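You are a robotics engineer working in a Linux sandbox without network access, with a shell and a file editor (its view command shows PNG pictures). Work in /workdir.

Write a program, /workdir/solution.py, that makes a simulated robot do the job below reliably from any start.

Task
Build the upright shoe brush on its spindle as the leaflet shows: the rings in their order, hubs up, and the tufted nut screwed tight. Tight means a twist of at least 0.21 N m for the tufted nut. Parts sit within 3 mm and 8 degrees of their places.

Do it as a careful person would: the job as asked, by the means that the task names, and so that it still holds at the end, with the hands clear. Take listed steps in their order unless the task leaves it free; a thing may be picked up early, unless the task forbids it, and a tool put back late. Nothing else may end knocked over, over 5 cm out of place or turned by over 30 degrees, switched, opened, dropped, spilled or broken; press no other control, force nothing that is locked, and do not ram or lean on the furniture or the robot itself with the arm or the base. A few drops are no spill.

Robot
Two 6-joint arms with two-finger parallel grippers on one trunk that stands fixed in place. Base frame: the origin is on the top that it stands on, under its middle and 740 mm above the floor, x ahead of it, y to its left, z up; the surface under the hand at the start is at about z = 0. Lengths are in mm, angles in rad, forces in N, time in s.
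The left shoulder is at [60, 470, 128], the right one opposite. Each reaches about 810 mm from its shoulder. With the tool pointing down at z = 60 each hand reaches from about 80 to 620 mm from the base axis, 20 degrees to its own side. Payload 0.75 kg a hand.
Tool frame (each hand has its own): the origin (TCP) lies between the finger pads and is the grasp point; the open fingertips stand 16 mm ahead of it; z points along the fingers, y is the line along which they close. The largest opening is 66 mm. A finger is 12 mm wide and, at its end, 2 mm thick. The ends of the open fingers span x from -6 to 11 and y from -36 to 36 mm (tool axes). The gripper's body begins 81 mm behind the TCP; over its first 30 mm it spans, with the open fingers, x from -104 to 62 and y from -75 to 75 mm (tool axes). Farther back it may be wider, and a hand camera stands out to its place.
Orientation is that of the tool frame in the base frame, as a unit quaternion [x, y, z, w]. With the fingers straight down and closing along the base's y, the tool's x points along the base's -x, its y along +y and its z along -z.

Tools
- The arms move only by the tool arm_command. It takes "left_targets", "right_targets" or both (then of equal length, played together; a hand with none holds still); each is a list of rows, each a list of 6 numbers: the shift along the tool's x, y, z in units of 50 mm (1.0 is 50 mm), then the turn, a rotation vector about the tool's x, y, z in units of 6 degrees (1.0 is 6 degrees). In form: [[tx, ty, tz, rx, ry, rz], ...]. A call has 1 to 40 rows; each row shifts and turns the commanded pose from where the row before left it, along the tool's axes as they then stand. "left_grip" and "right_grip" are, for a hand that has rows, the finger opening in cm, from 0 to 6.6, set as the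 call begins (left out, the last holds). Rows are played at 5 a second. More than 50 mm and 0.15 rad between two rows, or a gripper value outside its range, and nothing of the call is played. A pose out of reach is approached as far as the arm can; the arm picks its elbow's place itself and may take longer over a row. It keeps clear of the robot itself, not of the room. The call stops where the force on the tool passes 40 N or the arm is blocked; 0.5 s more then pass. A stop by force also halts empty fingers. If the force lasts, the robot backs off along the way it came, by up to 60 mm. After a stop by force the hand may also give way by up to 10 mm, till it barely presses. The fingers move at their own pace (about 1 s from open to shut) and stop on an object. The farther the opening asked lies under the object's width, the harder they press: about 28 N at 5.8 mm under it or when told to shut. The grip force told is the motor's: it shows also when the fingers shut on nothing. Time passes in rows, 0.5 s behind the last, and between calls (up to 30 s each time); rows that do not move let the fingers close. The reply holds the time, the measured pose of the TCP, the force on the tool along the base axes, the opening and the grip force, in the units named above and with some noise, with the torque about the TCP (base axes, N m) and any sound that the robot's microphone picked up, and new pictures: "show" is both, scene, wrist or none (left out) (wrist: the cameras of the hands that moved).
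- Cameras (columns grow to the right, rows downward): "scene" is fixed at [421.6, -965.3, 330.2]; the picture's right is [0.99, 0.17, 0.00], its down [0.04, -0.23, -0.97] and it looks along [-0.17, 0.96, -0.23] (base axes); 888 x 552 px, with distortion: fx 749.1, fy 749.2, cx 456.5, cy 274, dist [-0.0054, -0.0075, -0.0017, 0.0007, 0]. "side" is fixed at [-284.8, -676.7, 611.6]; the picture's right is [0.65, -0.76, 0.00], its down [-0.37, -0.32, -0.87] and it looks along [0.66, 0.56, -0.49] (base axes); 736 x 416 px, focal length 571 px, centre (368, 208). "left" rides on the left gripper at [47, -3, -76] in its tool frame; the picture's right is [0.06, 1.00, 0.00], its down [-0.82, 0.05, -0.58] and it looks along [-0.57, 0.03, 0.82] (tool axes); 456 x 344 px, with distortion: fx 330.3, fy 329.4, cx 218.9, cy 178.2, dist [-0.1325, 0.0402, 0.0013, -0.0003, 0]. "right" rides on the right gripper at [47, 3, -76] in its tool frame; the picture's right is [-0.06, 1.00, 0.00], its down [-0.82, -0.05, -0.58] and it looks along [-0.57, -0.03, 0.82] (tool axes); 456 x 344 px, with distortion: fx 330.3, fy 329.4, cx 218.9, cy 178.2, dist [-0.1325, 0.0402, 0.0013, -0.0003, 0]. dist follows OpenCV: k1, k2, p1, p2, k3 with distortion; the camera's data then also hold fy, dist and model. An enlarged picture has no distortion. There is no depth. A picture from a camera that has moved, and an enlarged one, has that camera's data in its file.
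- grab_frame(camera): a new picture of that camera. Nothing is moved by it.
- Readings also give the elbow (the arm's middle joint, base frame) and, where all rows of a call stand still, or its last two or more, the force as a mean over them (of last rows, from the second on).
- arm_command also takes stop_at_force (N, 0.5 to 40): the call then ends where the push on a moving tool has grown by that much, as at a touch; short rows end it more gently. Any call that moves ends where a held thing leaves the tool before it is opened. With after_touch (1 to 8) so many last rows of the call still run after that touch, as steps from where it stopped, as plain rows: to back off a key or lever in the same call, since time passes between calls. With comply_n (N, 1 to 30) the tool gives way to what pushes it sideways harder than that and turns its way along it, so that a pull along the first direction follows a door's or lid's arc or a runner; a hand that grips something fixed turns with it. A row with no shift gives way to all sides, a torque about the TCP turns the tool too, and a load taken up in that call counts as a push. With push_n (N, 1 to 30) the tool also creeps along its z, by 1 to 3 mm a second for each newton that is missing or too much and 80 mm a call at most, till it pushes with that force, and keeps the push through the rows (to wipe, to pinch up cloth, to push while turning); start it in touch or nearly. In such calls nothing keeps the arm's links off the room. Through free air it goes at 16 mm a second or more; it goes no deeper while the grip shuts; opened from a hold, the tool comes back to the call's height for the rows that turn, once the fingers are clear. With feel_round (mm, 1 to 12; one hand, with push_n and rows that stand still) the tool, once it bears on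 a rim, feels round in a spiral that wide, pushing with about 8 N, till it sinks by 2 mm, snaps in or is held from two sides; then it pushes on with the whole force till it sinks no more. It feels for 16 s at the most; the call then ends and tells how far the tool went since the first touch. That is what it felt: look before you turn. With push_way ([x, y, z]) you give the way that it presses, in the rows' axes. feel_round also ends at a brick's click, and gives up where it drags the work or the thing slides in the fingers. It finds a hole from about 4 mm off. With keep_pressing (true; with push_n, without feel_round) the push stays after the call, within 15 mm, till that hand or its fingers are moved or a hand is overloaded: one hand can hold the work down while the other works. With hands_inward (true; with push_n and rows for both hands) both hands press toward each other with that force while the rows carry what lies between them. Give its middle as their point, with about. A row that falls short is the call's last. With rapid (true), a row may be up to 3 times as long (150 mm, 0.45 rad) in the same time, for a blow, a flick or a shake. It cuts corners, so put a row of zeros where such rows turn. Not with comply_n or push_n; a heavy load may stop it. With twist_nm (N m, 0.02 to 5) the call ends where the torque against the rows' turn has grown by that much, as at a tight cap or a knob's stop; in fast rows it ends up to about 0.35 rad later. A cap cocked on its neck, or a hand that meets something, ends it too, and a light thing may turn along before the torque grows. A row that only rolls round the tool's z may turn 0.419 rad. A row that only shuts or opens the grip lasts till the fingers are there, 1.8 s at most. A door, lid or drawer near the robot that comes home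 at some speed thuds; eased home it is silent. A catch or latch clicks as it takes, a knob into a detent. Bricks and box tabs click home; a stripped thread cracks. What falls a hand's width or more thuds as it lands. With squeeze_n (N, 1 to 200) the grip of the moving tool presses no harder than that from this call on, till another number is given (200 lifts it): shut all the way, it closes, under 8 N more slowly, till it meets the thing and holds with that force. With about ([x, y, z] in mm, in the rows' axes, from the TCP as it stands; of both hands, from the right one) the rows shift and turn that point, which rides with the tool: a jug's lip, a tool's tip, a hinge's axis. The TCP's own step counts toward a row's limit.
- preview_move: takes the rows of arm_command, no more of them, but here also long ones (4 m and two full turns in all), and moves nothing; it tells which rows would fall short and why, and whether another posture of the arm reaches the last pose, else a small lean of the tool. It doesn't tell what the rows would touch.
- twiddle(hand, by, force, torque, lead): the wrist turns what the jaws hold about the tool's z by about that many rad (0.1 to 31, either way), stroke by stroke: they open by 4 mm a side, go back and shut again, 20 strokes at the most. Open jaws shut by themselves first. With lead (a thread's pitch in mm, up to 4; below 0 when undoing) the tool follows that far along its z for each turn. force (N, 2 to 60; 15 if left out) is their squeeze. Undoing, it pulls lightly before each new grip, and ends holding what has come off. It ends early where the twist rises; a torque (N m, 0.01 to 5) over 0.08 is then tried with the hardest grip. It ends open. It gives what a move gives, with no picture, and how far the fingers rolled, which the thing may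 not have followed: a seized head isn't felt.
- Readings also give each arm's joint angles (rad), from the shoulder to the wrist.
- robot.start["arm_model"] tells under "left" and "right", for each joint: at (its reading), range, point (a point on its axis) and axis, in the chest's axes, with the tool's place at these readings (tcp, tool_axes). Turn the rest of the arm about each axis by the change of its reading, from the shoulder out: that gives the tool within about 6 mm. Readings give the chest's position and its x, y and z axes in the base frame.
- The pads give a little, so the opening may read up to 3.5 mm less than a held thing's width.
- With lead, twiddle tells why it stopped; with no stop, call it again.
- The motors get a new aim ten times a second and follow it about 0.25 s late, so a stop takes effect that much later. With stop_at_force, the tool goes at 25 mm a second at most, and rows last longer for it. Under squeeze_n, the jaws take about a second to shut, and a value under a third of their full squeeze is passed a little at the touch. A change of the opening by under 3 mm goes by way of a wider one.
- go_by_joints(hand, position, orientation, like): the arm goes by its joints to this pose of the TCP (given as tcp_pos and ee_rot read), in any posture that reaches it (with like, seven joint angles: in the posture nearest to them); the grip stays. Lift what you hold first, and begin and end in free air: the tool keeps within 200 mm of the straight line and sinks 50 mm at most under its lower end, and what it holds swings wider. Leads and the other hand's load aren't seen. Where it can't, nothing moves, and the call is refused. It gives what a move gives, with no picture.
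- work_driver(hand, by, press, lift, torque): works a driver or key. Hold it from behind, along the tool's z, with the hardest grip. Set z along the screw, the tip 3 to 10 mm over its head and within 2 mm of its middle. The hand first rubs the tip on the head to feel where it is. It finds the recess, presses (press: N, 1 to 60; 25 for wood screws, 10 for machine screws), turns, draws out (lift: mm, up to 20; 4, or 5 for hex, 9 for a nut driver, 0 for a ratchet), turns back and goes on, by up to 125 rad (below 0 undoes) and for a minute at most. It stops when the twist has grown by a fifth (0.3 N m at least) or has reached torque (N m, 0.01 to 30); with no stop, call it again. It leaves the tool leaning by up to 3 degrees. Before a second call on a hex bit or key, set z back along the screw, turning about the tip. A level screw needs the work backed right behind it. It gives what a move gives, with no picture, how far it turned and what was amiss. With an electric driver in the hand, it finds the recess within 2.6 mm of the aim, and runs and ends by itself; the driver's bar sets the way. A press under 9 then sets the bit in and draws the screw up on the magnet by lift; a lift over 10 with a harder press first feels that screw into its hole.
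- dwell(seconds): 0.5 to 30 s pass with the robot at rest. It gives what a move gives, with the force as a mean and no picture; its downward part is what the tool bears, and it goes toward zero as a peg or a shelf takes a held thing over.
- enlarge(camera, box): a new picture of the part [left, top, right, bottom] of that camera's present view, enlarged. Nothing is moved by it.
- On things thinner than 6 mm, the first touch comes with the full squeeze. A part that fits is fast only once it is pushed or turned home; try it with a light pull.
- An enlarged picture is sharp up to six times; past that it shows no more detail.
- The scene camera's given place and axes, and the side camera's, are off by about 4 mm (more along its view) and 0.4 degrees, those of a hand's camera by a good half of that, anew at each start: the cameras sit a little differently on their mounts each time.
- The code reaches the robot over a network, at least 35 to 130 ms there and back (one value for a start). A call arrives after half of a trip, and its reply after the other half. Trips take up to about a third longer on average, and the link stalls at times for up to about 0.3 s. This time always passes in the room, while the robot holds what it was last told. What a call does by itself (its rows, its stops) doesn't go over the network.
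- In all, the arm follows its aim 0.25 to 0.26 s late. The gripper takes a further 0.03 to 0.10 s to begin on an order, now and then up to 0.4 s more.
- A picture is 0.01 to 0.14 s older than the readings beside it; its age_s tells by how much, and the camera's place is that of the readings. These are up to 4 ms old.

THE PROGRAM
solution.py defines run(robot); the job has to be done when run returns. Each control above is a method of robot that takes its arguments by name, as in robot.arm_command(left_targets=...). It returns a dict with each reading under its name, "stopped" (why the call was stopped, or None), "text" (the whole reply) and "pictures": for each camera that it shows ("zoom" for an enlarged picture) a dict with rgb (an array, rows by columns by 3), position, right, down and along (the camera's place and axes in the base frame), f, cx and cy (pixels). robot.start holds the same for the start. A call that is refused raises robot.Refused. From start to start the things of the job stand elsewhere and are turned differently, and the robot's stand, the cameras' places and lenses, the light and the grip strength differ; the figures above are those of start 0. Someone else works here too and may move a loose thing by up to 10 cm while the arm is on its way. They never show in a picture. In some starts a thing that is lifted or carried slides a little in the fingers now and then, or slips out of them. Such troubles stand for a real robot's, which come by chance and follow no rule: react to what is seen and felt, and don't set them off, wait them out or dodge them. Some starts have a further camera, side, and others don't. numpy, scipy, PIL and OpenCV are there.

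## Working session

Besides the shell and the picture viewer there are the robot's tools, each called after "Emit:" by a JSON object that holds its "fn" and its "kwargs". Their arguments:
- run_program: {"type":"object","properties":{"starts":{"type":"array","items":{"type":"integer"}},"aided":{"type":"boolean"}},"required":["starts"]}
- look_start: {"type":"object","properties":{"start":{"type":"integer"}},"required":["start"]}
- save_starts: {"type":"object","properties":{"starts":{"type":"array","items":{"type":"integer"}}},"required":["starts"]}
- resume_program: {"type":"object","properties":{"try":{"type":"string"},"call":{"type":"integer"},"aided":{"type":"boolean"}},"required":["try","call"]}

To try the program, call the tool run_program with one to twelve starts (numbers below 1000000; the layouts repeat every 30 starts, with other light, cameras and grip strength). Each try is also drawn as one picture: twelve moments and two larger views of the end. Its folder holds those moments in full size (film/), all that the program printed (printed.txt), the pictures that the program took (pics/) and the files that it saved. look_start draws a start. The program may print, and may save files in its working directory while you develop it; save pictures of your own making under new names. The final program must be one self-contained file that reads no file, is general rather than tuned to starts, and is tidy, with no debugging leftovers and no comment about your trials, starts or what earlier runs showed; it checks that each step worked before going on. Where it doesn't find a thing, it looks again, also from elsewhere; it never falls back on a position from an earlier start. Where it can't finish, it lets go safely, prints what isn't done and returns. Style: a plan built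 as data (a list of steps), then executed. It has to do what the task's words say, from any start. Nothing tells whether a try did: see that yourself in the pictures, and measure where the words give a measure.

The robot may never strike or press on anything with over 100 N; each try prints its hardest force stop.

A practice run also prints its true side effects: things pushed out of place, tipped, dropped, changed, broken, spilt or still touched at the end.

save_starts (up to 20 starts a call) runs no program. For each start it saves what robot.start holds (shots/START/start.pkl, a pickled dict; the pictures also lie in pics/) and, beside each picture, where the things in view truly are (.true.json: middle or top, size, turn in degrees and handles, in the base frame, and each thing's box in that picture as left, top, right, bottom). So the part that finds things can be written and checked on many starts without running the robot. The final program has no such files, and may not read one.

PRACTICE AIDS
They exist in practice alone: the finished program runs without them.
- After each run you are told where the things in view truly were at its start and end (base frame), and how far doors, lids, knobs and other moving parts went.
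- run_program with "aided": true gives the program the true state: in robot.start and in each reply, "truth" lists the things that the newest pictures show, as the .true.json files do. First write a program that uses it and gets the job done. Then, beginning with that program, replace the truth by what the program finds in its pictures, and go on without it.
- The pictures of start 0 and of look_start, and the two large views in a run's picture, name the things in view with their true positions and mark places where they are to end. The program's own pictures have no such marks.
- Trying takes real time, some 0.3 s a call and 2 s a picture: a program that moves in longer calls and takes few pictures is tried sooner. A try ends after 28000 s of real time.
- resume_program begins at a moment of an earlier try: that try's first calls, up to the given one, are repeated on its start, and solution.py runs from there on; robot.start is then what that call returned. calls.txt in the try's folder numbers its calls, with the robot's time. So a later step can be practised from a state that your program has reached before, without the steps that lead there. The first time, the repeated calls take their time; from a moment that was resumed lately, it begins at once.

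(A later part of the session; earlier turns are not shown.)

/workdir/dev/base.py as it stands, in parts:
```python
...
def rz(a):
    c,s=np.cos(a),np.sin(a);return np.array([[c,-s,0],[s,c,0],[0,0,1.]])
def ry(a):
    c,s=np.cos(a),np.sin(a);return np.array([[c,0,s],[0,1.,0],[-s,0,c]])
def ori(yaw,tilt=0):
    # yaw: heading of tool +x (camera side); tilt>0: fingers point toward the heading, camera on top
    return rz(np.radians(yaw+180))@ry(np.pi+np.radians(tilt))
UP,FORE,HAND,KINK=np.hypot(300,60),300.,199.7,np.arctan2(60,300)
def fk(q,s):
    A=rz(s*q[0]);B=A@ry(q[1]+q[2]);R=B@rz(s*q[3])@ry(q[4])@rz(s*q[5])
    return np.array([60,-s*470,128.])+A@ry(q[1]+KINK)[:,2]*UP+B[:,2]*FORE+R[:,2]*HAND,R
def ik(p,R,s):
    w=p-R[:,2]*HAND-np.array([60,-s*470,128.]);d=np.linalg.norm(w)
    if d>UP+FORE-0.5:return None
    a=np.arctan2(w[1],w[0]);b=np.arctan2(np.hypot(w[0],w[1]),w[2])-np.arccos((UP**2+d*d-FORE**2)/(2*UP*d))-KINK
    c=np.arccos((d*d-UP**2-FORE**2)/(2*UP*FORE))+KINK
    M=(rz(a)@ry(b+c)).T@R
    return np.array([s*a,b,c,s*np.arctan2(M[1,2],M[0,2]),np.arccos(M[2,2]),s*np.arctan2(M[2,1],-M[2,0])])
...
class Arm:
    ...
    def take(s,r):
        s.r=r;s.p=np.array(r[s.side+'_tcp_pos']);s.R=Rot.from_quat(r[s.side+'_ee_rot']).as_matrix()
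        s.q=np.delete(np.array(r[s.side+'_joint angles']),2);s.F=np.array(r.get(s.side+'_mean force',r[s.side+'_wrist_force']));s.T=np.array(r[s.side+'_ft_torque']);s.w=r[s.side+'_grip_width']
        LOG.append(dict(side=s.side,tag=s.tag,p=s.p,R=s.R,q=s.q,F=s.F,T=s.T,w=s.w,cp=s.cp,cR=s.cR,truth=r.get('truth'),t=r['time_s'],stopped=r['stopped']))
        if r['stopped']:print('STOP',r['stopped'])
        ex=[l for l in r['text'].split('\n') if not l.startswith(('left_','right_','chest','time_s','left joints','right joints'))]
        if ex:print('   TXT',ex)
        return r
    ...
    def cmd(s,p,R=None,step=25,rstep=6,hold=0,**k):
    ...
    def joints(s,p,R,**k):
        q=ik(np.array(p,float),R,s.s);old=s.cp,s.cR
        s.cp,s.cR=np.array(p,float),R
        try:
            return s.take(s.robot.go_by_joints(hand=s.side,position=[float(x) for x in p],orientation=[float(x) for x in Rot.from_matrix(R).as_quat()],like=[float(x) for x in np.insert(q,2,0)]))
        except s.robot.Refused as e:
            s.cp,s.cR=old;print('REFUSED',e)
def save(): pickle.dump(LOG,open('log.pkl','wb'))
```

View /workdir/view/a.png

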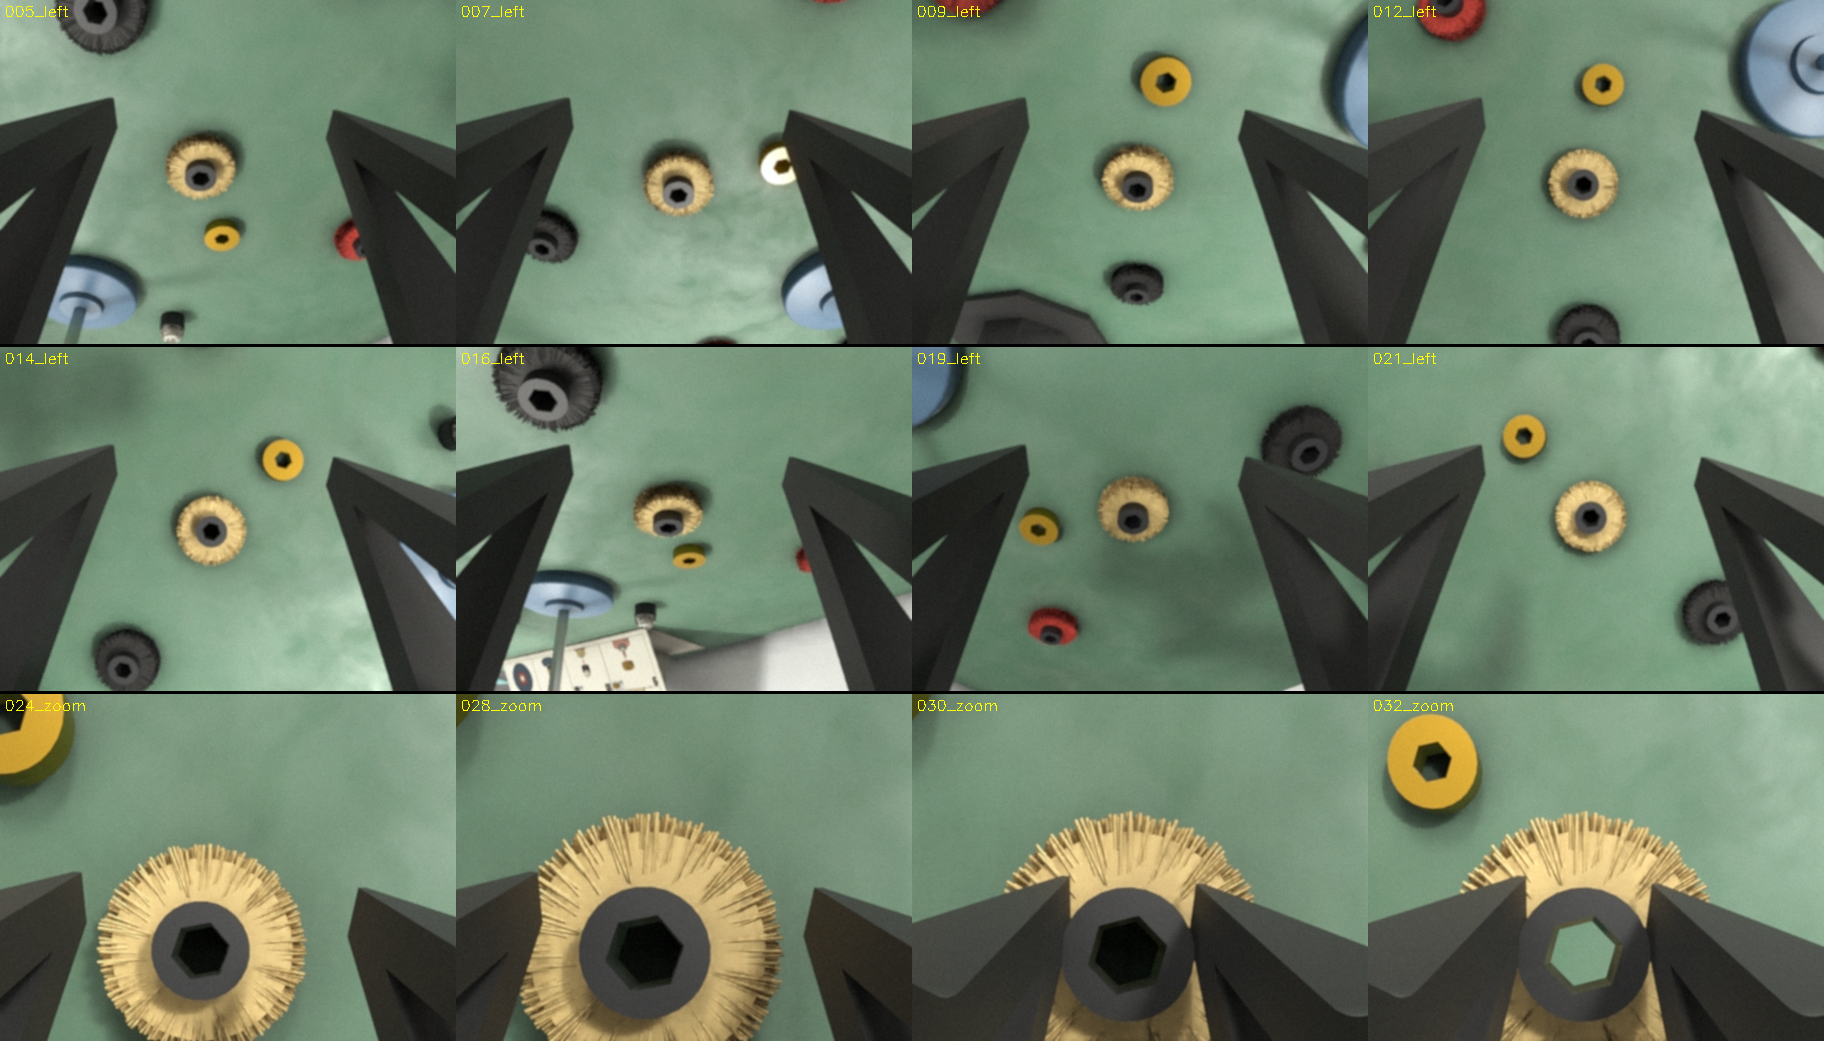

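```bash
cd /workdir; cat dev/base.py - > solution.py <<'E'
def run(robot):
  try:
    L=Arm(robot,'left');t0=time.time();rng=np.random.default_rng(0)
    L.joints(L.p+[0,0,30],L.R)
    def rand(lo,hi,zr,hr,sg):
        while True:
            r=rng.uniform(lo,hi);h=rng.uniform(*hr);p=np.array([60+r*np.cos(np.radians(h)),470+r*np.sin(np.radians(h)),rng.uniform(*zr)])
            R=ori(h+sg*rng.uniform(10,120),rng.choice([30,30,0,15]))
            q=ik(p,R,-1)
            if q is not None and abs(q[5])<2.95 and abs(q[3])<1.3 and 0.3<q[4]<2.1 and q[2]>.5 and q[1]<1.15:return p,R
    L.tag='cal'
    for sg in (-1,1):
        for k in range(20):
            L.joints(*rand(280,600,(90,250),(-30,-5),sg))
    L.joints([350,300,290],ori(0,30))
    for k in range(20):
        L.joints(*rand(350,620,(275,300),(-65,-35),1))
    L.joints([380,300,290],ori(0,30))
    p=np.array([480,290,110.]);R=ori(0,30)
    L.joints(p,R);q0=ik(p,R,-1)
    for j in range(6):
        L.tag='j%d'%j
        for d in [1,2,3,2,1,0,-1,-2,-1,0]:
            q=q0.copy();q[j]+=d*(0.008 if j<3 else 0.016)
            L.cmd(*fk(q,-1),show='wrist')
    print('real',time.time()-t0)
  finally: save()
E
```

```text
(no output)
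```

Emit:
{"fn": "resume_program", "kwargs": {"try": "runs/006_start4", "call": 27, "aided": true}}

```text
start 4: the program ran to its end; ended at 172 s after 124 calls; force stops 0; side effects: ub ring1 is still touched; picture: runs/007_start4/film.png
truly, at the start (base frame, mm): brush spindle middle [310.0, 53.0, 100.0], turned -84.0 degrees; drive collar middle [217.0, -266.0, 7.0], turned -95.0 degrees; stiff brush ring middle [280.0, -76.0, 12.0], turned -112.0 degrees; fibre brush ring middle [276.0, 259.0, 12.0], turned 2.0 degrees; stiff brush ring middle [151.0, 296.0, 12.0], turned -175.0 degrees; soft brush ring middle [143.0, 41.0, 12.0], turned 30.0 degrees; fibre brush ring middle [307.0, -236.0, 12.0], turned 178.0 degrees; soft brush ring middle [448.0, 316.0, 12.0], turned -42.0 degrees; clamp washer middle [346.0, 220.0, 6.0], turned -58.0 degrees; tufted nut middle [416.0, 79.0, 16.0], turned -108.0 degrees; leaflet middle [539.0, -209.0, 133.0], turned -99.0 degrees
truly, at the end (base frame, mm): brush spindle middle [310.0, 53.0, 100.0], turned -84.0 degrees; drive collar middle [217.0, -266.0, 7.0], turned -95.0 degrees; stiff brush ring middle [280.0, -76.0, 12.0], turned -112.0 degrees; fibre brush ring middle [478.0, 285.0, 85.0], turned 83.0 degrees; stiff brush ring middle [151.0, 296.0, 12.0], turned -175.0 degrees; soft brush ring middle [143.0, 41.0, 12.0], turned 30.0 degrees; fibre brush ring middle [307.0, -236.0, 12.0], turned 178.0 degrees; soft brush ring middle [448.0, 316.0, 12.0], turned -42.0 degrees; clamp washer middle [346.0, 220.0, 6.0], turned -58.0 degrees; tufted nut middle [416.0, 79.0, 16.0], turned -108.0 degrees
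real 244.56623649597168
```

```bash
cd /workdir; cat > dev/fit1.py <<'E'
import sys;sys.path.insert(0,'dev')
from base import *
from scipy.optimize import least_squares
LG=pickle.load(open('runs/007_start4/log.pkl','rb'))
D=[l for l in LG if l['tag']=='cal' and l['truth']]
print(len(D),len(LG))
print('fk check',np.std([fk(l['q'],-1)[0]-l['p'] for l in D],0),np.mean([fk(l['q'],-1)[0]-l['p'] for l in D],0))
Q=np.array([ik(l['p'],l['R'],-1) for l in D]);QC=np.array([ik(l['cp'],l['cR'],-1) for l in D])
C=np.array([l['truth'][3]['centre'] for l in D]);Y=np.array([l['truth'][3]['yaw'] for l in D]);TL=np.array([l['truth'][3]['tilt'] for l in D])
def frames(q,s):
    A=rz(s*q[0]);B=A@ry(q[1]+q[2]);W=B@rz(s*q[3]);R=W@ry(q[4])@rz(s*q[5])
    sh=np.array([60,-s*470,128.]);el=sh+A@ry(q[1]+KINK)[:,2]*UP;wr=el+B[:,2]*FORE
    return [sh,sh,el,wr,wr,wr],[s*A[:,2],A[:,1],A[:,1],s*B[:,2],W[:,1],s*R[:,2]],R
def grav(q,s):
    P,AX,R=frames(q,s)
    M=[(0.79,P[1]+(P[2]-P[1])*.68,1),(0.32,P[2]+(P[3]-P[2])*.35,2),(0.41,P[2]+(P[3]-P[2])*.84,3),(0.115,P[3]+R[:,2]*47,4),(0.6,P[3]+R@[-24,0,108],5)]
    return np.array([sum(np.cross(c-P[j],[0,0,-9.81*m])@AX[j] for m,c,k in M if k>=j)/1000 for j in range(6)])
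G=np.array([grav(q,-1) for q in Q])
for j in range(6):
    e=(Q-QC)[1:,j];sg=np.sign(np.diff(Q[:,j]))
    A=np.c_[G[1:,j],sg,np.ones(len(e))];x=np.linalg.lstsq(A,e,rcond=None)[0]
    print('joint',j,'mrad: per Nm, per sign, const',x*1000,'res',np.std(e-A@x)*1000)
SG=np.sign(np.diff(Q,axis=0,prepend=Q[:1]))
def model(x,use):
    out=[]
    for q,g,sg,c,y,t in zip(Q,G,SG,C,Y,TL):
        p,R=fk(q+x[:6]+use[0]*x[6:12]*g+use[1]*x[12:18]*np.tanh(g/.01)+use[2]*x[24:30]*sg,-1)
        Ro=R@Rot.from_rotvec(x[21:24]).as_matrix()@R0
        out.append(np.r_[p+R@x[18:21]-c,(np.degrees(np.arctan2(Ro[1,0],Ro[0,0]))-y+180)%360-180,np.degrees(np.arccos(Ro[2,2]))-t])
    return np.array(out)
R0=LG[1]['R'].T@rz(np.radians(6))
for use in [(0,0,0),(1,0,0),(1,1,0),(1,0,1),(1,1,1)]:
    x0=np.zeros(30);x0[18:21]=[-8,0,18];x0[21]=.01
    r=least_squares(lambda x:np.r_[model(x,use).ravel(),x[:18]*3,x[24:]*3],x0,loss='soft_l1')
    print(use,'rms',model(r.x,use).std(0));x=r.x
    print('  off',np.degrees(x[:6]),'flex',np.degrees(x[6:12]),'lash',np.degrees(x[12:18]),'dir',np.degrees(x[24:]),x[18:21],np.degrees(x[21:24]))
for j in range(6):
    print(j,[ (round((ik(l['cp'],l['cR'],-1)[j]-QC[-1][j])*1000),round((ik(l['p'],l['R'],-1)[j]-QC[-1][j])*1000,1).item()) for l in LG if l['tag']=='j%d'%j])
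E
python3 dev/fit1.py
```

```text
63 125
fk check [0.24 0.31 0.38] [ 0.33 -0.22 -0.13]
joint 0 mrad: per Nm, per sign, const [ 0.   -4.14  0.1 ] res 3.1590153255925437
joint 1 mrad: per Nm, per sign, const [  2.74 -10.68   0.8 ] res 4.931479437666628
joint 2 mrad: per Nm, per sign, const [-1.97 -8.88 16.19] res 4.664459771796729
joint 3 mrad: per Nm, per sign, const [24.92 -2.68  0.29] res 3.0278602975282314
joint 4 mrad: per Nm, per sign, const [20.9  -1.92  0.5 ] res 4.059659046767018
joint 5 mrad: per Nm, per sign, const [-79.17  -6.9    0.26] res 3.359269101418153
(0, 0, 0) rms [0.81 1.16 0.68 2.28 0.52]
  off [ 1.53  0.13 -0.11 -3.15 -0.35 -0.  ] flex [ 0.  0.  0. -0. -0.  0.] lash [-0. -0. -0.  0. -0.  0.] dir [0. 0. 0. 0. 0. 0.] [-8.88 -0.1  16.83] [ 2.61 -0.81 -8.71]
(1, 0, 0) rms [0.71 1.19 0.62 1.9  0.58]
  off [ 1.53  0.11  0.1  -3.16 -0.39 -0.  ] flex [  0.     0.    -0.03  -0.34  -1.54 245.  ] lash [-0.  0.  0.  0. -0.  0.] dir [0. 0. 0. 0. 0. 0.] [-8.84 -0.17 16.26] [ 2.43 -0.8  -8.25]
(1, 1, 0) rms [0.72 1.19 0.6  1.59 0.64]
  off [ 1.53  0.03  0.07 -3.17 -0.46 -0.  ] flex [-0.    0.01 -0.02 -0.17 -2.36 -0.35] lash [ 0.    0.03  0.07 -0.05  0.08  6.  ] dir [0. 0. 0. 0. 0. 0.] [-8.77 -0.25 16.08] [ 2.17 -0.77 -7.71]
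(1, 0, 1) rms [0.7  1.18 0.63 1.85 0.59]
  off [ 1.53  0.15  0.02 -3.16 -0.41  0.  ] flex [  0.     0.    -0.    -0.63  -1.53 269.14] lash [ 0.  0.  0.  0. -0.  0.] dir [-0.02  0.01  0.01 -0.05  0.05 -0.2 ] [-8.81 -0.18 16.07] [ 2.42 -0.81 -8.17]
(1, 1, 1) rms [0.71 1.18 0.61 1.53 0.66]
  off [ 1.54  0.05  0.04 -3.17 -0.47  0.  ] flex [-0.    0.    0.   -0.51 -2.31 -0.26] lash [-0.    0.05  0.04 -0.04  0.08  6.21] dir [-0.03  0.01  0.01 -0.06  0.04 -0.33] [-8.73 -0.26 15.91] [ 2.16 -0.77 -7.63]
0 [(8, 5.2), (16, 10.1), (24, 20.4), (16, 20.2), (8, 15.3), (0, 4.3), (-8, -0.1), (-16, -11.1), (-8, -11.0), (0, -6.9)]
1 [(8, 11.6), (16, 18.7), (24, 31.0), (16, 31.3), (8, 30.8), (0, 29.4), (-8, 19.6), (-16, 11.5), (-8, 11.0), (0, 10.3)]
2 [(8, 16.2), (16, 20.1), (24, 28.9), (16, 29.7), (8, 22.6), (0, 14.6), (-8, 10.5), (-16, 0.2), (-8, 0.6), (0, 5.9)]
3 [(16, 15.6), (32, 27.7), (48, 38.4), (32, 38.8), (16, 17.5), (0, 3.3), (-16, -12.8), (-32, -25.8), (-16, -22.5), (0, -5.5)]
4 [(16, 13.7), (32, 23.2), (48, 46.6), (32, 33.7), (16, 19.4), (0, 6.2), (-16, -7.8), (-32, -23.0), (-16, -16.7), (0, -5.4)]
5 [(16, 11.0), (32, 33.3), (48, 42.1), (32, 39.2), (16, 22.7), (0, 15.0), (-16, -9.9), (-32, -26.0), (-16, -15.7), (0, -3.6)]
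```

```bash
cd /workdir; python3 -c "import matplotlib" ; cat >> dev/fit1.py <<'E'
use=(0,0,0)
r=least_squares(lambda x:np.r_[model(x,use).ravel(),x[:18]*3,x[24:]*3],x0,loss='soft_l1')
E_=model(r.x,use)
for i in np.argsort(Q[:,5])[::2]: print(i,Q[i],E_[i],TL[i])
E
python3 dev/fit1.py | tail -32
```

```text
47 [ 1.12  0.17  1.29 -0.12  1.21 -2.9 ] [-1.44  1.72 -1.99 -1.37  0.23] 3
48 [ 1.15  0.19  1.25 -0.19  1.24 -2.74] [-1.22  1.42 -1.75 -1.81  0.25] 3
27 [ 0.59  0.36  1.47 -0.26  0.87 -2.61] [-0.37 -0.14 -0.61  0.24  0.42] 3
58 [ 0.97 -0.16  1.65 -0.29  1.24 -2.53] [ 0.22  0.96 -0.49 -1.53 -0.49] 4
25 [ 0.38  0.06  1.63 -0.32  1.05 -2.46] [ 0.75 -0.66 -0.39  0.37 -0.44] 4
60 [ 0.95  0.64  0.53 -0.36  1.61 -2.43] [-0.83 -0.19 -0.94 -1.65  0.24] 3
23 [ 0.17  0.37  1.27 -0.    1.53 -2.41] [ 1.6  -1.55 -0.22  0.03  0.45] 27
62 [ 0.52  0.14  1.91 -0.39  0.68 -2.38] [ 0.64  0.95  0.25 -1.7  -0.72] 4
22 [ 0.49  0.65  1.05 -0.2   1.28 -2.31] [ 0.03 -1.34  0.18  0.36  0.19] 12
46 [ 0.72  0.31  1.   -0.    1.85 -2.26] [ 0.19  1.06  0.21 -1.21  0.79] 26
21 [ 0.4   0.6   1.14 -0.4   1.08 -2.25] [ 0.   -2.02 -0.92  0.54 -0.19] 4
31 [ 0.29  0.5   1.15 -0.45  1.24 -2.07] [ 1.06 -1.63 -0.41 -0.18 -0.21] 4
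34 [ 0.36 -0.06  1.65 -0.01  1.58 -1.88] [ 1.39  0.53  0.83 -0.31  0.57] 25
52 [ 0.96  0.34  1.05 -0.52  1.74 -1.73] [-0.04  0.59  0.33 -1.01  0.2 ] 4
35 [ 0.65  0.29  1.48 -0.52  1.34 -1.64] [-0.02  0.35 -0.09  0.12 -0.06] 4
57 [ 0.85  0.2   1.18 -0.01  1.78 -1.59] [ 0.21  2.26  0.19 -1.06  0.19] 25
32 [ 0.21  0.58  0.76 -0.27  1.86 -1.51] [ 1.55 -1.93  0.37 -0.38  0.35] 10
50 [ 0.77  0.05  1.34 -0.01  1.78 -1.39] [-0.03  1.8  -0.35 -1.14  0.12] 25
42 [ 0.97  0.13  1.29 -0.26  1.81 -1.33] [ 0.37  1.69  0.22 -0.73 -0.61] 11
41 [ 1.22  0.16  1.25 -0.25  1.84 -1.24] [-0.35  2.65 -1.   -0.82 -0.6 ] 11
24 [ 0.17  0.21  1.47 -0.    1.5  -1.14] [ 1.24 -0.81  0.5  -0.14  0.15] 25
37 [ 0.28 -0.02  1.77 -0.01  1.42 -1.13] [ 0.76  0.45 -0.31 -0.34  0.07] 25
3 [0.25 0.47 1.19 0.   1.51 1.06] [ 1.67 -0.76  0.48  4.33 -1.19] 32
19 [ 0.19 -0.22  2.01  0.    1.36  1.19] [ 0.78  0.32  0.2   1.05 -0.71] 32
9 [0.45 0.14 1.65 0.01 1.38 1.44] [ 0.62  0.72  0.63  3.29 -0.93] 32
1 [0.26 0.48 1.   0.51 1.59 1.78] [ 0.22  0.32  0.9   5.52 -0.46] 3
4 [-0.05 -0.27  2.15  0.51  1.06  1.89] [-0.16  0.81 -0.27  5.64 -0.6 ] 3
6 [ 0.26  0.14  1.71 -0.    1.32  2.23] [-0.22  0.79  0.7   3.84  0.07] 32
5 [0.13 0.28 1.19 0.   1.7  2.27] [ 0.95 -0.83  1.03  3.16 -0.43] 32
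11 [0.32 0.22 1.44 0.16 1.29 2.49] [-0.73 -0.63  0.27  3.83  0.21] 16
0 [0.36 0.21 1.87 0.24 0.59 2.71] [-1.27  0.56 -0.64  6.1   1.32] 1
18 [ 0.15 -0.36  2.11  0.08  1.16  2.83] [ 0.3  -0.25 -0.05  0.94  0.34] 15Traceback (most recent call last):
  File "<string>", line 1, in <module>
    import matplotlib
ModuleNotFoundError: No module named 'matplotlib'
```

```bash
cd /workdir; sed -n '1,/^G=/p' dev/fit1.py > dev/fit2.py; cat >> dev/fit2.py <<'E'
SG=np.sign(np.diff(Q,axis=0,prepend=Q[:1]))
R0=LG[1]['R'].T@rz(np.radians(6))
def model(x,use):
    out=[]
    for q,g,sg,c,y,t in zip(Q,G,SG,C,Y,TL):
        p,R=fk(q+x[:6]+use[0]*x[6:12]*g+use[1]*x[12:18]*(q-Q.mean(0)),-1)
        p=p+use[2]*x[24:27];B=Rot.from_rotvec(use[3]*x[27:30]).as_matrix();sh=np.array([60,470,0]);p=sh+B@(p-sh);R=B@R
        Ro=R@Rot.from_rotvec(x[21:24]).as_matrix()@R0
        out.append(np.r_[p+R@x[18:21]-c,((np.degrees(np.arctan2(Ro[1,0],Ro[0,0]))-y+180)%360-180)*.1,(np.degrees(np.arccos(Ro[2,2]))-t)*.3])
    return np.array(out)
for use in [(0,0,1,0),(0,0,0,1),(0,1,0,0),(1,0,1,0),(1,1,1,1)]:
    x0=np.zeros(30);x0[18:21]=[-8,0,18];x0[21]=.01
    r=least_squares(lambda x:np.r_[model(x,use).ravel(),x[:18]*3,x[27:]*3],x0,loss='soft_l1')
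    print(use,'rms',model(r.x,use).std(0));x=r.x
    print('  off',np.degrees(x[:6]),'flex',np.degrees(x[6:12]),'gain%',100*(x[12:18]),'base',x[24:27],np.degrees(x[27:]),x[18:21],np.degrees(x[21:24]))
use=(1,0,1,0)
r=least_squares(lambda x:np.r_[model(x,use).ravel(),x[:18]*3,x[27:]*3,x[11]*1000],x0,loss='soft_l1')
E_=model(r.x,use)
print([(round(Q[i,5].item(),1),round(E_[i,3].item()*10,1)) for i in range(len(Q))])
E
python3 dev/fit2.py
```

```text
63 125
fk check [0.24 0.31 0.38] [ 0.33 -0.22 -0.13]
(0, 0, 1, 0) rms [0.48 0.47 0.49 0.23 0.13]
  off [ 1.05  0.13 -0.51 -3.28 -0.52 -0.  ] flex [-0. -0.  0. -0. -0. -0.] gain% [ 0. -0.  0.  0.  0. -0.] base [-4.01 -2.92 -1.99] [0. 0. 0.] [-8.82 -0.39 17.17] [ 1.88 -0.96 -7.81]
(0, 0, 0, 1) rms [0.83 0.9  0.81 0.24 0.15]
  off [ 0.72  0.48 -0.08 -3.06 -0.58 -0.  ] flex [ 0.  0.  0. -0.  0. -0.] gain% [-0. -0. -0.  0. -0. -0.] base [-0.59 -4.89 -3.22] [-0.08 -0.38 -0.72] [-8.63 -0.11 16.92] [ 2.09 -0.92 -8.15]
(0, 1, 0, 0) rms [0.91 0.97 0.67 0.24 0.16]
  off [ 1.46 -0.05  0.23 -3.02 -0.72  0.  ] flex [-0. -0. -0. -0. -0. -0.] gain% [ 0.39  0.12 -0.1   0.47  0.24 -0.04] base [-2.22 -6.19  5.27] [0. 0. 0.] [-8.68 -0.05 16.47] [ 2.25 -0.86 -8.15]
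(1, 0, 1, 0) rms [0.49 0.45 0.5  0.23 0.13]
  off [ 1.05  0.   -0.62 -3.29 -0.57 -0.  ] flex [-0.    0.01  0.05 -0.32 -0.07  1.06] gain% [-0. -0. -0. -0. -0. -0.] base [-4.02 -2.98 -2.72] [0. 0. 0.] [-8.71 -0.39 16.72] [ 1.85 -0.99 -7.82]
(1, 1, 1, 1) rms [0.48 0.44 0.38 0.18 0.16]
  off [ 0.52 -0.64 -0.93 -3.26 -0.51  0.  ] flex [ 0.    0.02  0.08 -0.27 -0.41  0.56] gain% [ 0.14 -0.18 -0.03  0.16 -0.32 -0.6 ] base [-6.08 -2.19 -3.15] [ 0.3   0.65 -0.52] [-8.68 -0.36 16.74] [ 1.84 -0.81 -7.79]
[(2.7, 5.4), (1.8, 5.0), (2.2, 5.5), (1.1, 4.0), (1.9, 5.1), (2.3, 2.8), (2.2, 3.4), (2.7, 3.8), (2.8, 3.8), (1.4, 2.9), (2.4, 3.8), (2.5, 3.3), (1.1, 3.3), (2.0, 2.9), (1.9, 3.3), (1.6, 2.1), (1.3, 0.7), (1.0, 0.1), (2.8, 0.4), (1.2, 0.7), (-1.6, 0.2), (-2.3, -0.2), (-2.3, -0.3), (-2.4, -0.4), (-1.1, -0.6), (-2.5, -0.4), (-1.2, -0.0), (-2.6, -0.5), (-1.1, -0.1), (-1.9, -0.7), (-2.3, -1.1), (-2.1, -1.0), (-1.5, -1.0), (-1.5, -1.4), (-1.9, -0.8), (-1.6, -0.7), (-2.4, -0.9), (-1.1, -0.8), (-2.6, -1.1), (-1.5, -1.6), (-2.4, -1.7), (-1.2, -1.5), (-1.3, -1.4), (-1.7, -1.6), (-2.2, -1.9), (-1.4, -1.7), (-2.3, -1.6), (-2.9, -2.0), (-2.7, -2.5), (-2.6, -2.2), (-1.4, -1.6), (-2.3, -1.4), (-1.7, -1.8), (-2.5, -1.7), (-2.8, -2.2), (-1.8, -2.2), (-1.3, -1.8), (-1.6, -1.5), (-2.5, -2.2), (-2.4, -2.0), (-2.4, -2.3), (-2.4, -2.4), (-2.4, -2.5)]
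```

```bash
cd /workdir
cat dev/base.py - > solution.py <<'E'
def path(L,qs,**k):
    rows=[]
    for q in qs:
        p,R=fk(q,L.s);rows.append(list(L.cR.T@(p-L.cp)/50)+list(np.degrees(Rot.from_matrix(L.cR.T@R).as_rotvec())/6));L.cp,L.cR=p,R
    return L.rows(rows,**k)
def run(robot):
  try:
    L=Arm(robot,'left');t0=time.time();rng=np.random.default_rng(0)
    for p,R in [(np.array([520,290,230.]),ori(0,30)),(np.array([330,330,90.]),ori(20,30))]:
      L.joints(p,R);q0=ik(p,R,-1);print(q0)
      A=np.array([1,1.8,1.5,1.2,1.2,1.6])*.016
      for name,seq in [('back',[-1,-1,0]),('back1',[-1,0]),('backlong',[-1,-1,-1,-1,0,0]),('dither',[-1,.8,-.6,.45,-.3,.15,0]),('dither2',[-1,-1,.6,.6,-.4,-.4,0])]:
        L.tag=name;E=[]
        for k in range(8):
            q=q0+rng.normal(0,.003,6)
            path(L,[q+a*A for a in seq]);E.append(np.r_[(ik(L.p,L.R,-1)-q)*1000,L.p-L.cp])
        print(name,'mean',np.mean(E,0).round(1),'sd',np.std(E,0).round(1))
      E=[]
      for k in range(4):
        L.take(robot.dwell(seconds=1));E.append(np.r_[(ik(L.p,L.R,-1)-q)*1000,L.p-L.cp])
      print(np.round(E,1))
    print('real',time.time()-t0)
  finally: save()
E
```

```text
(no output)
```

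Emit:
{"fn": "resume_program", "kwargs": {"try": "runs/006_start4", "call": 27}}

```text
start 4: the program crashed; ended at 61 s after 26 calls; force stops 0; side effects: ub ring1 is still touched; ub ring1 does not stay where it was left; picture: runs/008_start4/film.png
truly, at the start (base frame, mm): brush spindle middle [310.0, 53.0, 100.0], turned -84.0 degrees; drive collar middle [217.0, -266.0, 7.0], turned -95.0 degrees; stiff brush ring middle [280.0, -76.0, 12.0], turned -112.0 degrees; fibre brush ring middle [276.0, 259.0, 12.0], turned 2.0 degrees; stiff brush ring middle [151.0, 296.0, 12.0], turned -175.0 degrees; soft brush ring middle [143.0, 41.0, 12.0], turned 30.0 degrees; fibre brush ring middle [307.0, -236.0, 12.0], turned 178.0 degrees; soft brush ring middle [448.0, 316.0, 12.0], turned -42.0 degrees; clamp washer middle [346.0, 220.0, 6.0], turned -58.0 degrees; tufted nut middle [416.0, 79.0, 16.0], turned -108.0 degrees; leaflet middle [539.0, -209.0, 133.0], turned -99.0 degrees
truly, at the end (base frame, mm): brush spindle middle [310.0, 53.0, 100.0], turned -84.0 degrees; drive collar middle [217.0, -266.0, 7.0], turned -95.0 degrees; stiff brush ring middle [280.0, -76.0, 12.0], turned -112.0 degrees; fibre brush ring middle [523.0, 292.0, 208.0], turned 80.0 degrees; stiff brush ring middle [151.0, 296.0, 12.0], turned -175.0 degrees; soft brush ring middle [143.0, 41.0, 12.0], turned 30.0 degrees; fibre brush ring middle [307.0, -236.0, 12.0], turned 178.0 degrees; soft brush ring middle [448.0, 316.0, 12.0], turned -42.0 degrees; clamp washer middle [346.0, 220.0, 6.0], turned -58.0 degrees; tufted nut middle [416.0, 79.0, 16.0], turned -108.0 degrees
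[ 0.46  0.15  1.47 -0.26  1.06 -2.61]
back mean [-4.9  5.8  3.5 -2.9 -0.6 -4.4  1.1  2.7 -4. ] sd [1.4 2.3 3.2 2.7 3.9 2.7 0.5 0.3 0.7]
back1 mean [-6.   8.6  2.8 -1.1  0.1 -5.8  1.4  2.8 -5.3] sd [1.6 2.1 2.5 1.7 2.6 2.4 0.2 0.6 0.7]
backlong mean [-5.1  5.5  4.9 -0.8 -0.6 -3.7  0.7  2.6 -4.5] sd [1.8 2.4 4.  3.  3.  4.5 0.4 0.5 0.2]
Traceback (most recent call last):
  File "solution.py", line 75, in run
    path(L,[q+a*A for a in seq]);E.append(np.r_[(ik(L.p,L.R,-1)-q)*1000,L.p-L.cp])
    ~~~~^^^^^^^^^^^^^^^^^^^^^^^^
  File "solution.py", line 64, in path
    return L.rows(rows,**k)
           ~~~~~~^^^^^^^^^^
  File "solution.py", line 37, in rows
    return s.take(s.robot.arm_command(**k))
                  ~~~~~~~~~~~~~~~~~~~^^^^^
Refused: row 2 steps farther than a row can; nothing moved
```

```bash
cd /workdir; python3 - <<'E'
import sys;sys.path.insert(0,'dev')
from base import *
LG=pickle.load(open('runs/007_start4/log.pkl','rb'))
for tag in ['j0','j5']:
  for l in LG:
    if l['tag']==tag: print(tag,(l['q']*1000).round(0),((ik(l['cp'],l['cR'],-1))*1000).round(0),l['p']-l['cp'],Rot.from_matrix(l['R']@l['cR'].T).as_rotvec()*1000)
E
sed -i 's/A=np.array(\[1,1.8,1.5,1.2,1.2,1.6\])\*.016/A=np.array([1,1.8,-1.5,1.2,-1.2,1.6])*.016/' solution.py
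```

```text
j0 [  517.   140.  1906.  -403.   682. -2370.] [  520.   133.  1903.  -401.   680. -2370.] [-0.85  2.75 -4.4 ] [9.32 9.83 4.27]
j0 [  522.   141.  1906.  -403.   679. -2368.] [  528.   133.  1903.  -401.   680. -2370.] [-0.37  3.6  -4.9 ] [6.53 9.82 7.37]
j0 [  532.   141.  1908.  -401.   686. -2368.] [  536.   133.  1903.  -401.   680. -2370.] [-1.66  3.53 -6.1 ] [10.65 16.05  8.17]
j0 [  532.   141.  1908.  -398.   681. -2368.] [  528.   133.  1903.  -401.   680. -2370.] [-2.77 -0.8  -5.8 ] [ 4.25 14.21  0.55]
j0 [  529.   141.  1908.  -400.   684. -2372.] [  520.   133.  1903.  -401.   680. -2370.] [-3.85 -1.55 -6.1 ] [10.01 18.07 -5.91]
j0 [  518.   143.  1908.  -398.   686. -2372.] [  512.   133.  1903.  -401.   680. -2370.] [-3.6 -0.6 -6.3] [ 6.83 18.12 -2.31]
j0 [  511.   143.  1908.  -401.   682. -2370.] [  504.   133.  1903.  -401.   680. -2370.] [-3.23 -1.77 -6.1 ] [ 9.6  14.28 -5.41]
j0 [  501.   143.  1908.  -398.   681. -2370.] [  496.   133.  1903.  -401.   680. -2370.] [-3.13 -1.04 -6.6 ] [ 6.94 16.23 -3.75]
j0 [  501.   143.  1909.  -401.   677. -2367.] [  504.   133.  1903.  -401.   680. -2370.] [-1.63  2.53 -7.  ] [ 6.49 14.27  6.18]
j0 [  506.   143.  1911.  -398.   679. -2367.] [  512.   133.  1903.  -401.   680. -2370.] [-1.6  3.6 -7.3] [ 3.73 18.12  9.28]
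j5 [  511.   145.  1911.  -400.   682. -2358.] [  512.   133.  1903.  -401.   680. -2354.] [-3.1  2.  -8.7] [12.99 20.63 -2.21]
j5 [  511.   147.  1911.  -401.   682. -2339.] [  512.   133.  1903.  -401.   680. -2338.] [-3.   2.  -8.7] [11.82 20.23  2.15]
j5 [  511.   147.  1911.  -401.   681. -2332.] [  512.   133.  1903.  -401.   680. -2322.] [-2.9  1.8 -8.7] [16.23 18.38 -6.49]
j5 [  511.   147.  1911.  -401.   681. -2334.] [  512.   133.  1903.  -401.   680. -2338.] [-2.9  1.9 -8.7] [ 8.88 18.28  5.51]
j5 [  511.   147.  1911.  -398.   679. -2351.] [  512.   133.  1903.  -401.   680. -2354.] [-3.   1.3 -8.7] [ 4.63 18.17  5.91]
j5 [  511.   147.  1911.  -405.   674. -2356.] [  512.   133.  1903.  -401.   680. -2370.] [-1.8  1.2 -8.2] [ 1.79 11.8   8.77]
j5 [  511.   147.  1911.  -401.   679. -2377.] [  512.   133.  1903.  -401.   680. -2386.] [-2.7  1.6 -8.6] [ 6.83 18.05  5.44]
j5 [  511.   147.  1911.  -398.   674. -2396.] [  512.   133.  1903.  -401.   680. -2402.] [-2.5  0.6 -8.7] [ 2.57 18.03  5.84]
j5 [  511.   147.  1911.  -407.   679. -2382.] [  512.   133.  1903.  -401.   680. -2386.] [-2.3  2.3 -8.7] [12.74 16.09 -1.26]
j5 [  513.   147.  1911.  -405.   677. -2372.] [  512.   133.  1903.  -401.   680. -2370.] [-2.2  1.9 -8.7] [13.66 16.18 -4.62]
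```

Emit:
{"fn": "resume_program", "kwargs": {"try": "runs/006_start4", "call": 27}}

```text
start 4: the program ran to its end; ended at 169 s after 90 calls; force stops 0; side effects: ub ring1 is still touched; picture: runs/009_start4/film.png
truly, at the start (base frame, mm): brush spindle middle [310.0, 53.0, 100.0], turned -84.0 degrees; drive collar middle [217.0, -266.0, 7.0], turned -95.0 degrees; stiff brush ring middle [280.0, -76.0, 12.0], turned -112.0 degrees; fibre brush ring middle [276.0, 259.0, 12.0], turned 2.0 degrees; stiff brush ring middle [151.0, 296.0, 12.0], turned -175.0 degrees; soft brush ring middle [143.0, 41.0, 12.0], turned 30.0 degrees; fibre brush ring middle [307.0, -236.0, 12.0], turned 178.0 degrees; soft brush ring middle [448.0, 316.0, 12.0], turned -42.0 degrees; clamp washer middle [346.0, 220.0, 6.0], turned -58.0 degrees; tufted nut middle [416.0, 79.0, 16.0], turned -108.0 degrees; leaflet middle [539.0, -209.0, 133.0], turned -99.0 degrees
truly, at the end (base frame, mm): brush spindle middle [310.0, 53.0, 100.0], turned -84.0 degrees; drive collar middle [217.0, -266.0, 7.0], turned -95.0 degrees; stiff brush ring middle [280.0, -76.0, 12.0], turned -112.0 degrees; fibre brush ring middle [332.0, 320.0, 71.0], turned 101.0 degrees; stiff brush ring middle [151.0, 296.0, 12.0], turned -175.0 degrees; soft brush ring middle [143.0, 41.0, 12.0], turned 30.0 degrees; fibre brush ring middle [307.0, -236.0, 12.0], turned 178.0 degrees; soft brush ring middle [448.0, 316.0, 12.0], turned -42.0 degrees; clamp washer middle [346.0, 220.0, 6.0], turned -58.0 degrees; tufted nut middle [416.0, 79.0, 16.0], turned -108.0 degrees
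[ 0.46  0.15  1.47 -0.26  1.06 -2.61]
back mean [ -5.4   5.9  19.5  -0.2   4.   -7.7  -2.5   4.3 -10.7] sd [2.4 2.1 3.  3.7 2.9 2.7 0.4 0.6 0.4]
back1 mean [ -5.   10.2  15.7  -1.4   7.   -4.1  -1.9   4.2 -11.6] sd [1.6 1.6 3.1 2.8 2.  3.3 0.6 0.5 1. ]
backlong mean [ -4.4   4.6  21.3  -0.1   2.3  -4.3  -2.8   3.9 -10.7] sd [1.5 2.3 3.6 3.5 3.6 4.3 0.4 0.5 0.4]
dither mean [ -0.1  15.3  11.4   2.7   3.    1.3  -1.3   0.2 -12.3] sd [0.8 0.9 1.9 1.7 3.5 1.6 0.4 0.3 0.6]
dither2 mean [  1.8  19.3  12.2  -1.4   3.6   0.9  -1.2  -0.1 -14.4] sd [1.3 1.3 2.8 2.  3.  2.  0.6 0.4 0.5]
[[  1.9  20.3  10.2  -0.3   7.3   1.2  -1.3  -0.2 -14.6]
 [  2.2  20.3   9.   -0.2   8.4   1.2  -1.3  -0.3 -14.3]
 [  1.3  18.9  11.3   0.8   4.7   0.7  -1.2  -0.2 -14.2]
 [  1.6  19.   10.5   0.8   5.5   0.7  -1.2  -0.3 -14. ]]
[ 0.78 -0.19  2.37 -0.65  0.84 -1.6 ]
back mean [-7.5  1.6 17.4  0.   2.6 -7.6 -3.5  6.7 -5.4] sd [1.2 1.9 2.1 2.8 2.3 3.5 0.1 0.4 0.4]
back1 mean [-5.   5.  15.6 -1.6  3.7 -3.6 -3.4  6.  -5.8] sd [2.5 1.6 1.2 4.7 1.  5.9 0.3 0.5 0.4]
backlong mean [-2.7  3.6 15.5 -1.1  4.  -1.4 -3.7  5.4 -5.4] sd [2.1 2.3 1.7 2.8 2.1 5.  0.4 0.6 0.3]
dither mean [ 0.4  9.   8.   7.9  2.8 -2.4 -3.4  2.2 -5.4] sd [0.7 1.3 1.5 2.3 2.7 2.6 0.5 0.7 0.5]
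dither2 mean [ 3.1  5.6  6.8  3.8  7.1 -4.  -3.2  2.1 -3.9] sd [1.4 1.5 2.1 1.7 2.4 2.7 0.4 0.6 0.4]
[[ 3.7  6.   6.3  2.   5.  -0.7 -2.8  1.5 -3.7]
 [ 4.   6.2  6.1  2.   5.1 -0.5 -2.8  1.4 -3.7]
 [ 4.   6.2  6.1  2.   5.1 -0.5 -2.8  1.4 -3.7]
 [ 4.   6.7  5.6  2.   5.1 -0.5 -2.7  1.3 -3.7]]
real 236.03106784820557
```

```bash
cd /workdir; cat >> dev/base.py <<'E'
FR=np.array([5,10,8,3,3,6])*1e-3
def frames(q,s):
    A=rz(s*q[0]);B=A@ry(q[1]+q[2]);W=B@rz(s*q[3]);R=W@ry(q[4])@rz(s*q[5])
    sh=np.array([60,-s*470,128.]);el=sh+A@ry(q[1]+KINK)[:,2]*UP;wr=el+B[:,2]*FORE
    return [sh,sh,el,wr,wr,wr],[s*A[:,2],A[:,1],A[:,1],s*B[:,2],W[:,1],s*R[:,2]],R
def grav(q,s):
    P,AX,R=frames(q,s)
    M=[(0.79,P[1]+(P[2]-P[1])*.68,1),(0.32,P[2]+(P[3]-P[2])*.35,2),(0.41,P[2]+(P[3]-P[2])*.84,3),(0.115,P[3]+R[:,2]*47,4),(0.6,P[3]+R@[-24,0,108],5)]
    return np.array([sum(np.cross(c-P[j],[0,0,-9.81*m])@AX[j] for m,c,k in M if k>=j)/1000 for j in range(6)])
SAG=np.array([0,2.9,2.9,22,21,0])*1e-3
class CArm(Arm):
    off=np.zeros(6);base=np.zeros(3)
    def true(s):
        p,R=fk(ik(s.p,s.R,s.s)+s.off,s.s);return p+s.base,R
    def qof(s,p,R): return ik(np.array(p)-s.base,R,s.s)-s.off
    def path(L,qs,**k):
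        rows=[]
        for q in qs:
            p,R=fk(q,L.s);rows.append(list(L.cR.T@(p-L.cp)/50)+list(np.degrees(Rot.from_matrix(L.cR.T@R).as_rotvec())/6));L.cp,L.cR=p,R
        return L.rows(rows,**k)
    def far(s,p,R):
        q=s.qof(p,R);return s.joints(*fk(q-SAG*grav(q,s.s),s.s))
    def fine(s,p,R,tol=.7,n=4):
        p=np.array(p,float);q=s.qof(p,R);d=np.where(s.qof(p-[0,0,5],R)-q<-1e-5,-1,1);s.bias=FR*d
        for i in range(n):
            qc=q-SAG*grav(q,s.s)+s.bias
            b=qc-d*(2*FR+.006)
            s.path([b,b,qc]);e=s.true()[0]-p;print('  fine',e)
            if np.abs(e).max()<tol:break
            s.bias=s.bias-(ik(s.p,s.R,s.s)-q)*(1 if i==0 else .6)
    def line(s,p0,p1,R,step=5,**k):
        n=max(1,int(np.ceil(np.linalg.norm(np.array(p1)-p0)/step)))
        qs=[s.qof(np.array(p0)+(np.array(p1)-p0)*(i+1)/n,R) for i in range(n)]
        return s.path([q-SAG*grav(q,s.s)+s.bias for q in qs],**k)
def zoom(robot,sc,P,half,cam='scene'):
    d=np.array(P)-sc['position'];z=d@sc['along'];u=sc['cx']+sc['f']*(d@sc['right'])/z;v=sc['cy']+sc['f']*(d@sc['down'])/z;h=half*sc['f']/z
    return robot.enlarge(camera=cam,box=[int(u-h),int(v-h),int(u+h),int(v+h)])
def tr(r,i): t=r['truth'][i];return t['centre'],t['yaw'],t['tilt']
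E
cat dev/base.py - > solution.py <<'E'
def run(robot):
  try:
    L=CArm(robot,'left');t0=time.time()
    sc=robot.grab_frame(camera='scene')['pictures']['scene']
    L.off=np.radians([1.05,.13,-.51,-3.28,-.52,0]);L.base=np.array([-4,-2.9,-2.]);G=np.array([-8.8,-.4,17.2])
    p,R=L.true();y0=robot.start['truth'][3]['yaw']
    yaw0=np.degrees(np.arctan2(R[1,0],R[0,0]));d=(-84-y0+30)%60-30
    while yaw0+d>-72:d-=60
    R=rz(np.radians(d))@R;print(yaw0,d,R)
    L.far(np.array([280,200,250])-R@G,R)
    P=lambda z:np.array([310,53,z+11.5])-R@G
    L.far(P(215),R);L.fine(P(206),R);print(tr(L.r,3),tr(L.r,0))
    robot.enlarge(camera='left',box=[170,100,280,200]);zoom(robot,sc,[310,53,200],60)
    z0=206
    for z in [196,186,180,174,165,150,135,120]:
        L.line(P(z0),P(z),R);z0=z;print(z,L.true()[0]-P(z),L.F,tr(L.r,3),tr(L.r,0))
        if z in(196,180,150):robot.enlarge(camera='left',box=[170,100,280,200])
    zoom(robot,sc,[310,53,150],150)
    L.rows([[0]*6]*3,grip=36);print(tr(L.r,3),tr(L.r,0))
    zoom(robot,sc,[310,53,150],150)
    L.line(P(z0),P(230),R,step=20);robot.enlarge(camera='left',box=[140,70,310,230])
    print('real',time.time()-t0)
  finally: save()
E
```

```text
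(no output)
```

Emit:
{"fn": "resume_program", "kwargs": {"try": "runs/006_start4", "call": 27, "aided": true}}

```text
start 4: the program ran to its end; ended at 42 s after 23 calls; force stops 0; side effects: none; picture: runs/010_start4/film.png
truly, at the start (base frame, mm): brush spindle middle [310.0, 53.0, 100.0], turned -84.0 degrees; drive collar middle [217.0, -266.0, 7.0], turned -95.0 degrees; stiff brush ring middle [280.0, -76.0, 12.0], turned -112.0 degrees; fibre brush ring middle [276.0, 259.0, 12.0], turned 2.0 degrees; stiff brush ring middle [151.0, 296.0, 12.0], turned -175.0 degrees; soft brush ring middle [143.0, 41.0, 12.0], turned 30.0 degrees; fibre brush ring middle [307.0, -236.0, 12.0], turned 178.0 degrees; soft brush ring middle [448.0, 316.0, 12.0], turned -42.0 degrees; clamp washer middle [346.0, 220.0, 6.0], turned -58.0 degrees; tufted nut middle [416.0, 79.0, 16.0], turned -108.0 degrees; leaflet middle [539.0, -209.0, 133.0], turned -99.0 degrees
truly, at the end (base frame, mm): brush spindle middle [310.0, 53.0, 100.0], turned -84.0 degrees; drive collar middle [217.0, -266.0, 7.0], turned -95.0 degrees; stiff brush ring middle [280.0, -76.0, 12.0], turned -112.0 degrees; fibre brush ring middle [309.0, 53.0, 38.0], turned -26.0 degrees; stiff brush ring middle [151.0, 296.0, 12.0], turned -175.0 degrees; soft brush ring middle [143.0, 41.0, 12.0], turned 30.0 degrees; fibre brush ring middle [307.0, -236.0, 12.0], turned 178.0 degrees; soft brush ring middle [448.0, 316.0, 12.0], turned -42.0 degrees; clamp washer middle [346.0, 220.0, 6.0], turned -58.0 degrees; tufted nut middle [416.0, 79.0, 16.0], turned -108.0 degrees; leaflet middle [539.0, -209.0, 133.0], turned -99.0 degrees
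-73.10544336618237 -30.0 [[-0.2  -0.98 -0.07]
 [-0.86  0.21 -0.46]
 [ 0.46 -0.04 -0.89]]
  fine [ 0.58 -0.43 -1.28]
  fine [-0.33  0.5  -0.57]
([310.0, 53.0, 218.0], -24.0, 1) ([310.0, 53.0, 100.0], -84.0, 0)
196 [-0.15 -0.03  1.6 ] [ 8.  -7.9  2.4] ([310.0, 52.0, 210.0], -24.0, 1) ([310.0, 53.0, 100.0], -84.0, 0)
186 [-0.66  0.06  3.19] [ 7.5 -7.5  3. ] ([310.0, 52.0, 201.0], -24.0, 1) ([310.0, 53.0, 100.0], -84.0, 0)
180 [-0.94  0.36  3.08] [ 8.1 -8.1  3.3] ([309.0, 53.0, 195.0], -24.0, 1) ([310.0, 53.0, 100.0], -84.0, 0)
174 [-1.12  0.04  4.29] [ 6.  -6.7  2.6] ([309.0, 52.0, 191.0], -24.0, 1) ([310.0, 53.0, 100.0], -84.0, 0)
165 [-0.84  0.62  5.81] [ 5.3 -5.8  3. ] ([309.0, 53.0, 183.0], -24.0, 1) ([310.0, 53.0, 100.0], -84.0, 0)
150 [-0.92  0.47 10.83] [ 1.5 -1.6  5. ] ([309.0, 53.0, 173.0], -23.0, 2) ([310.0, 53.0, 100.0], -84.0, 0)
135 [-0.74  0.72 12.44] [ 0.2 -0.7  4.7] ([309.0, 53.0, 160.0], -23.0, 2) ([310.0, 53.0, 100.0], -84.0, 0)
120 [-0.9   0.76 12.22] [ 1.3 -0.9  3.1] ([309.0, 53.0, 145.0], -23.0, 2) ([310.0, 53.0, 100.0], -84.0, 0)
   TXT ['heard: thud']
([309.0, 53.0, 38.0], -26.0, 0) ([310.0, 53.0, 100.0], -84.0, 0)
real 47.03050184249878
```

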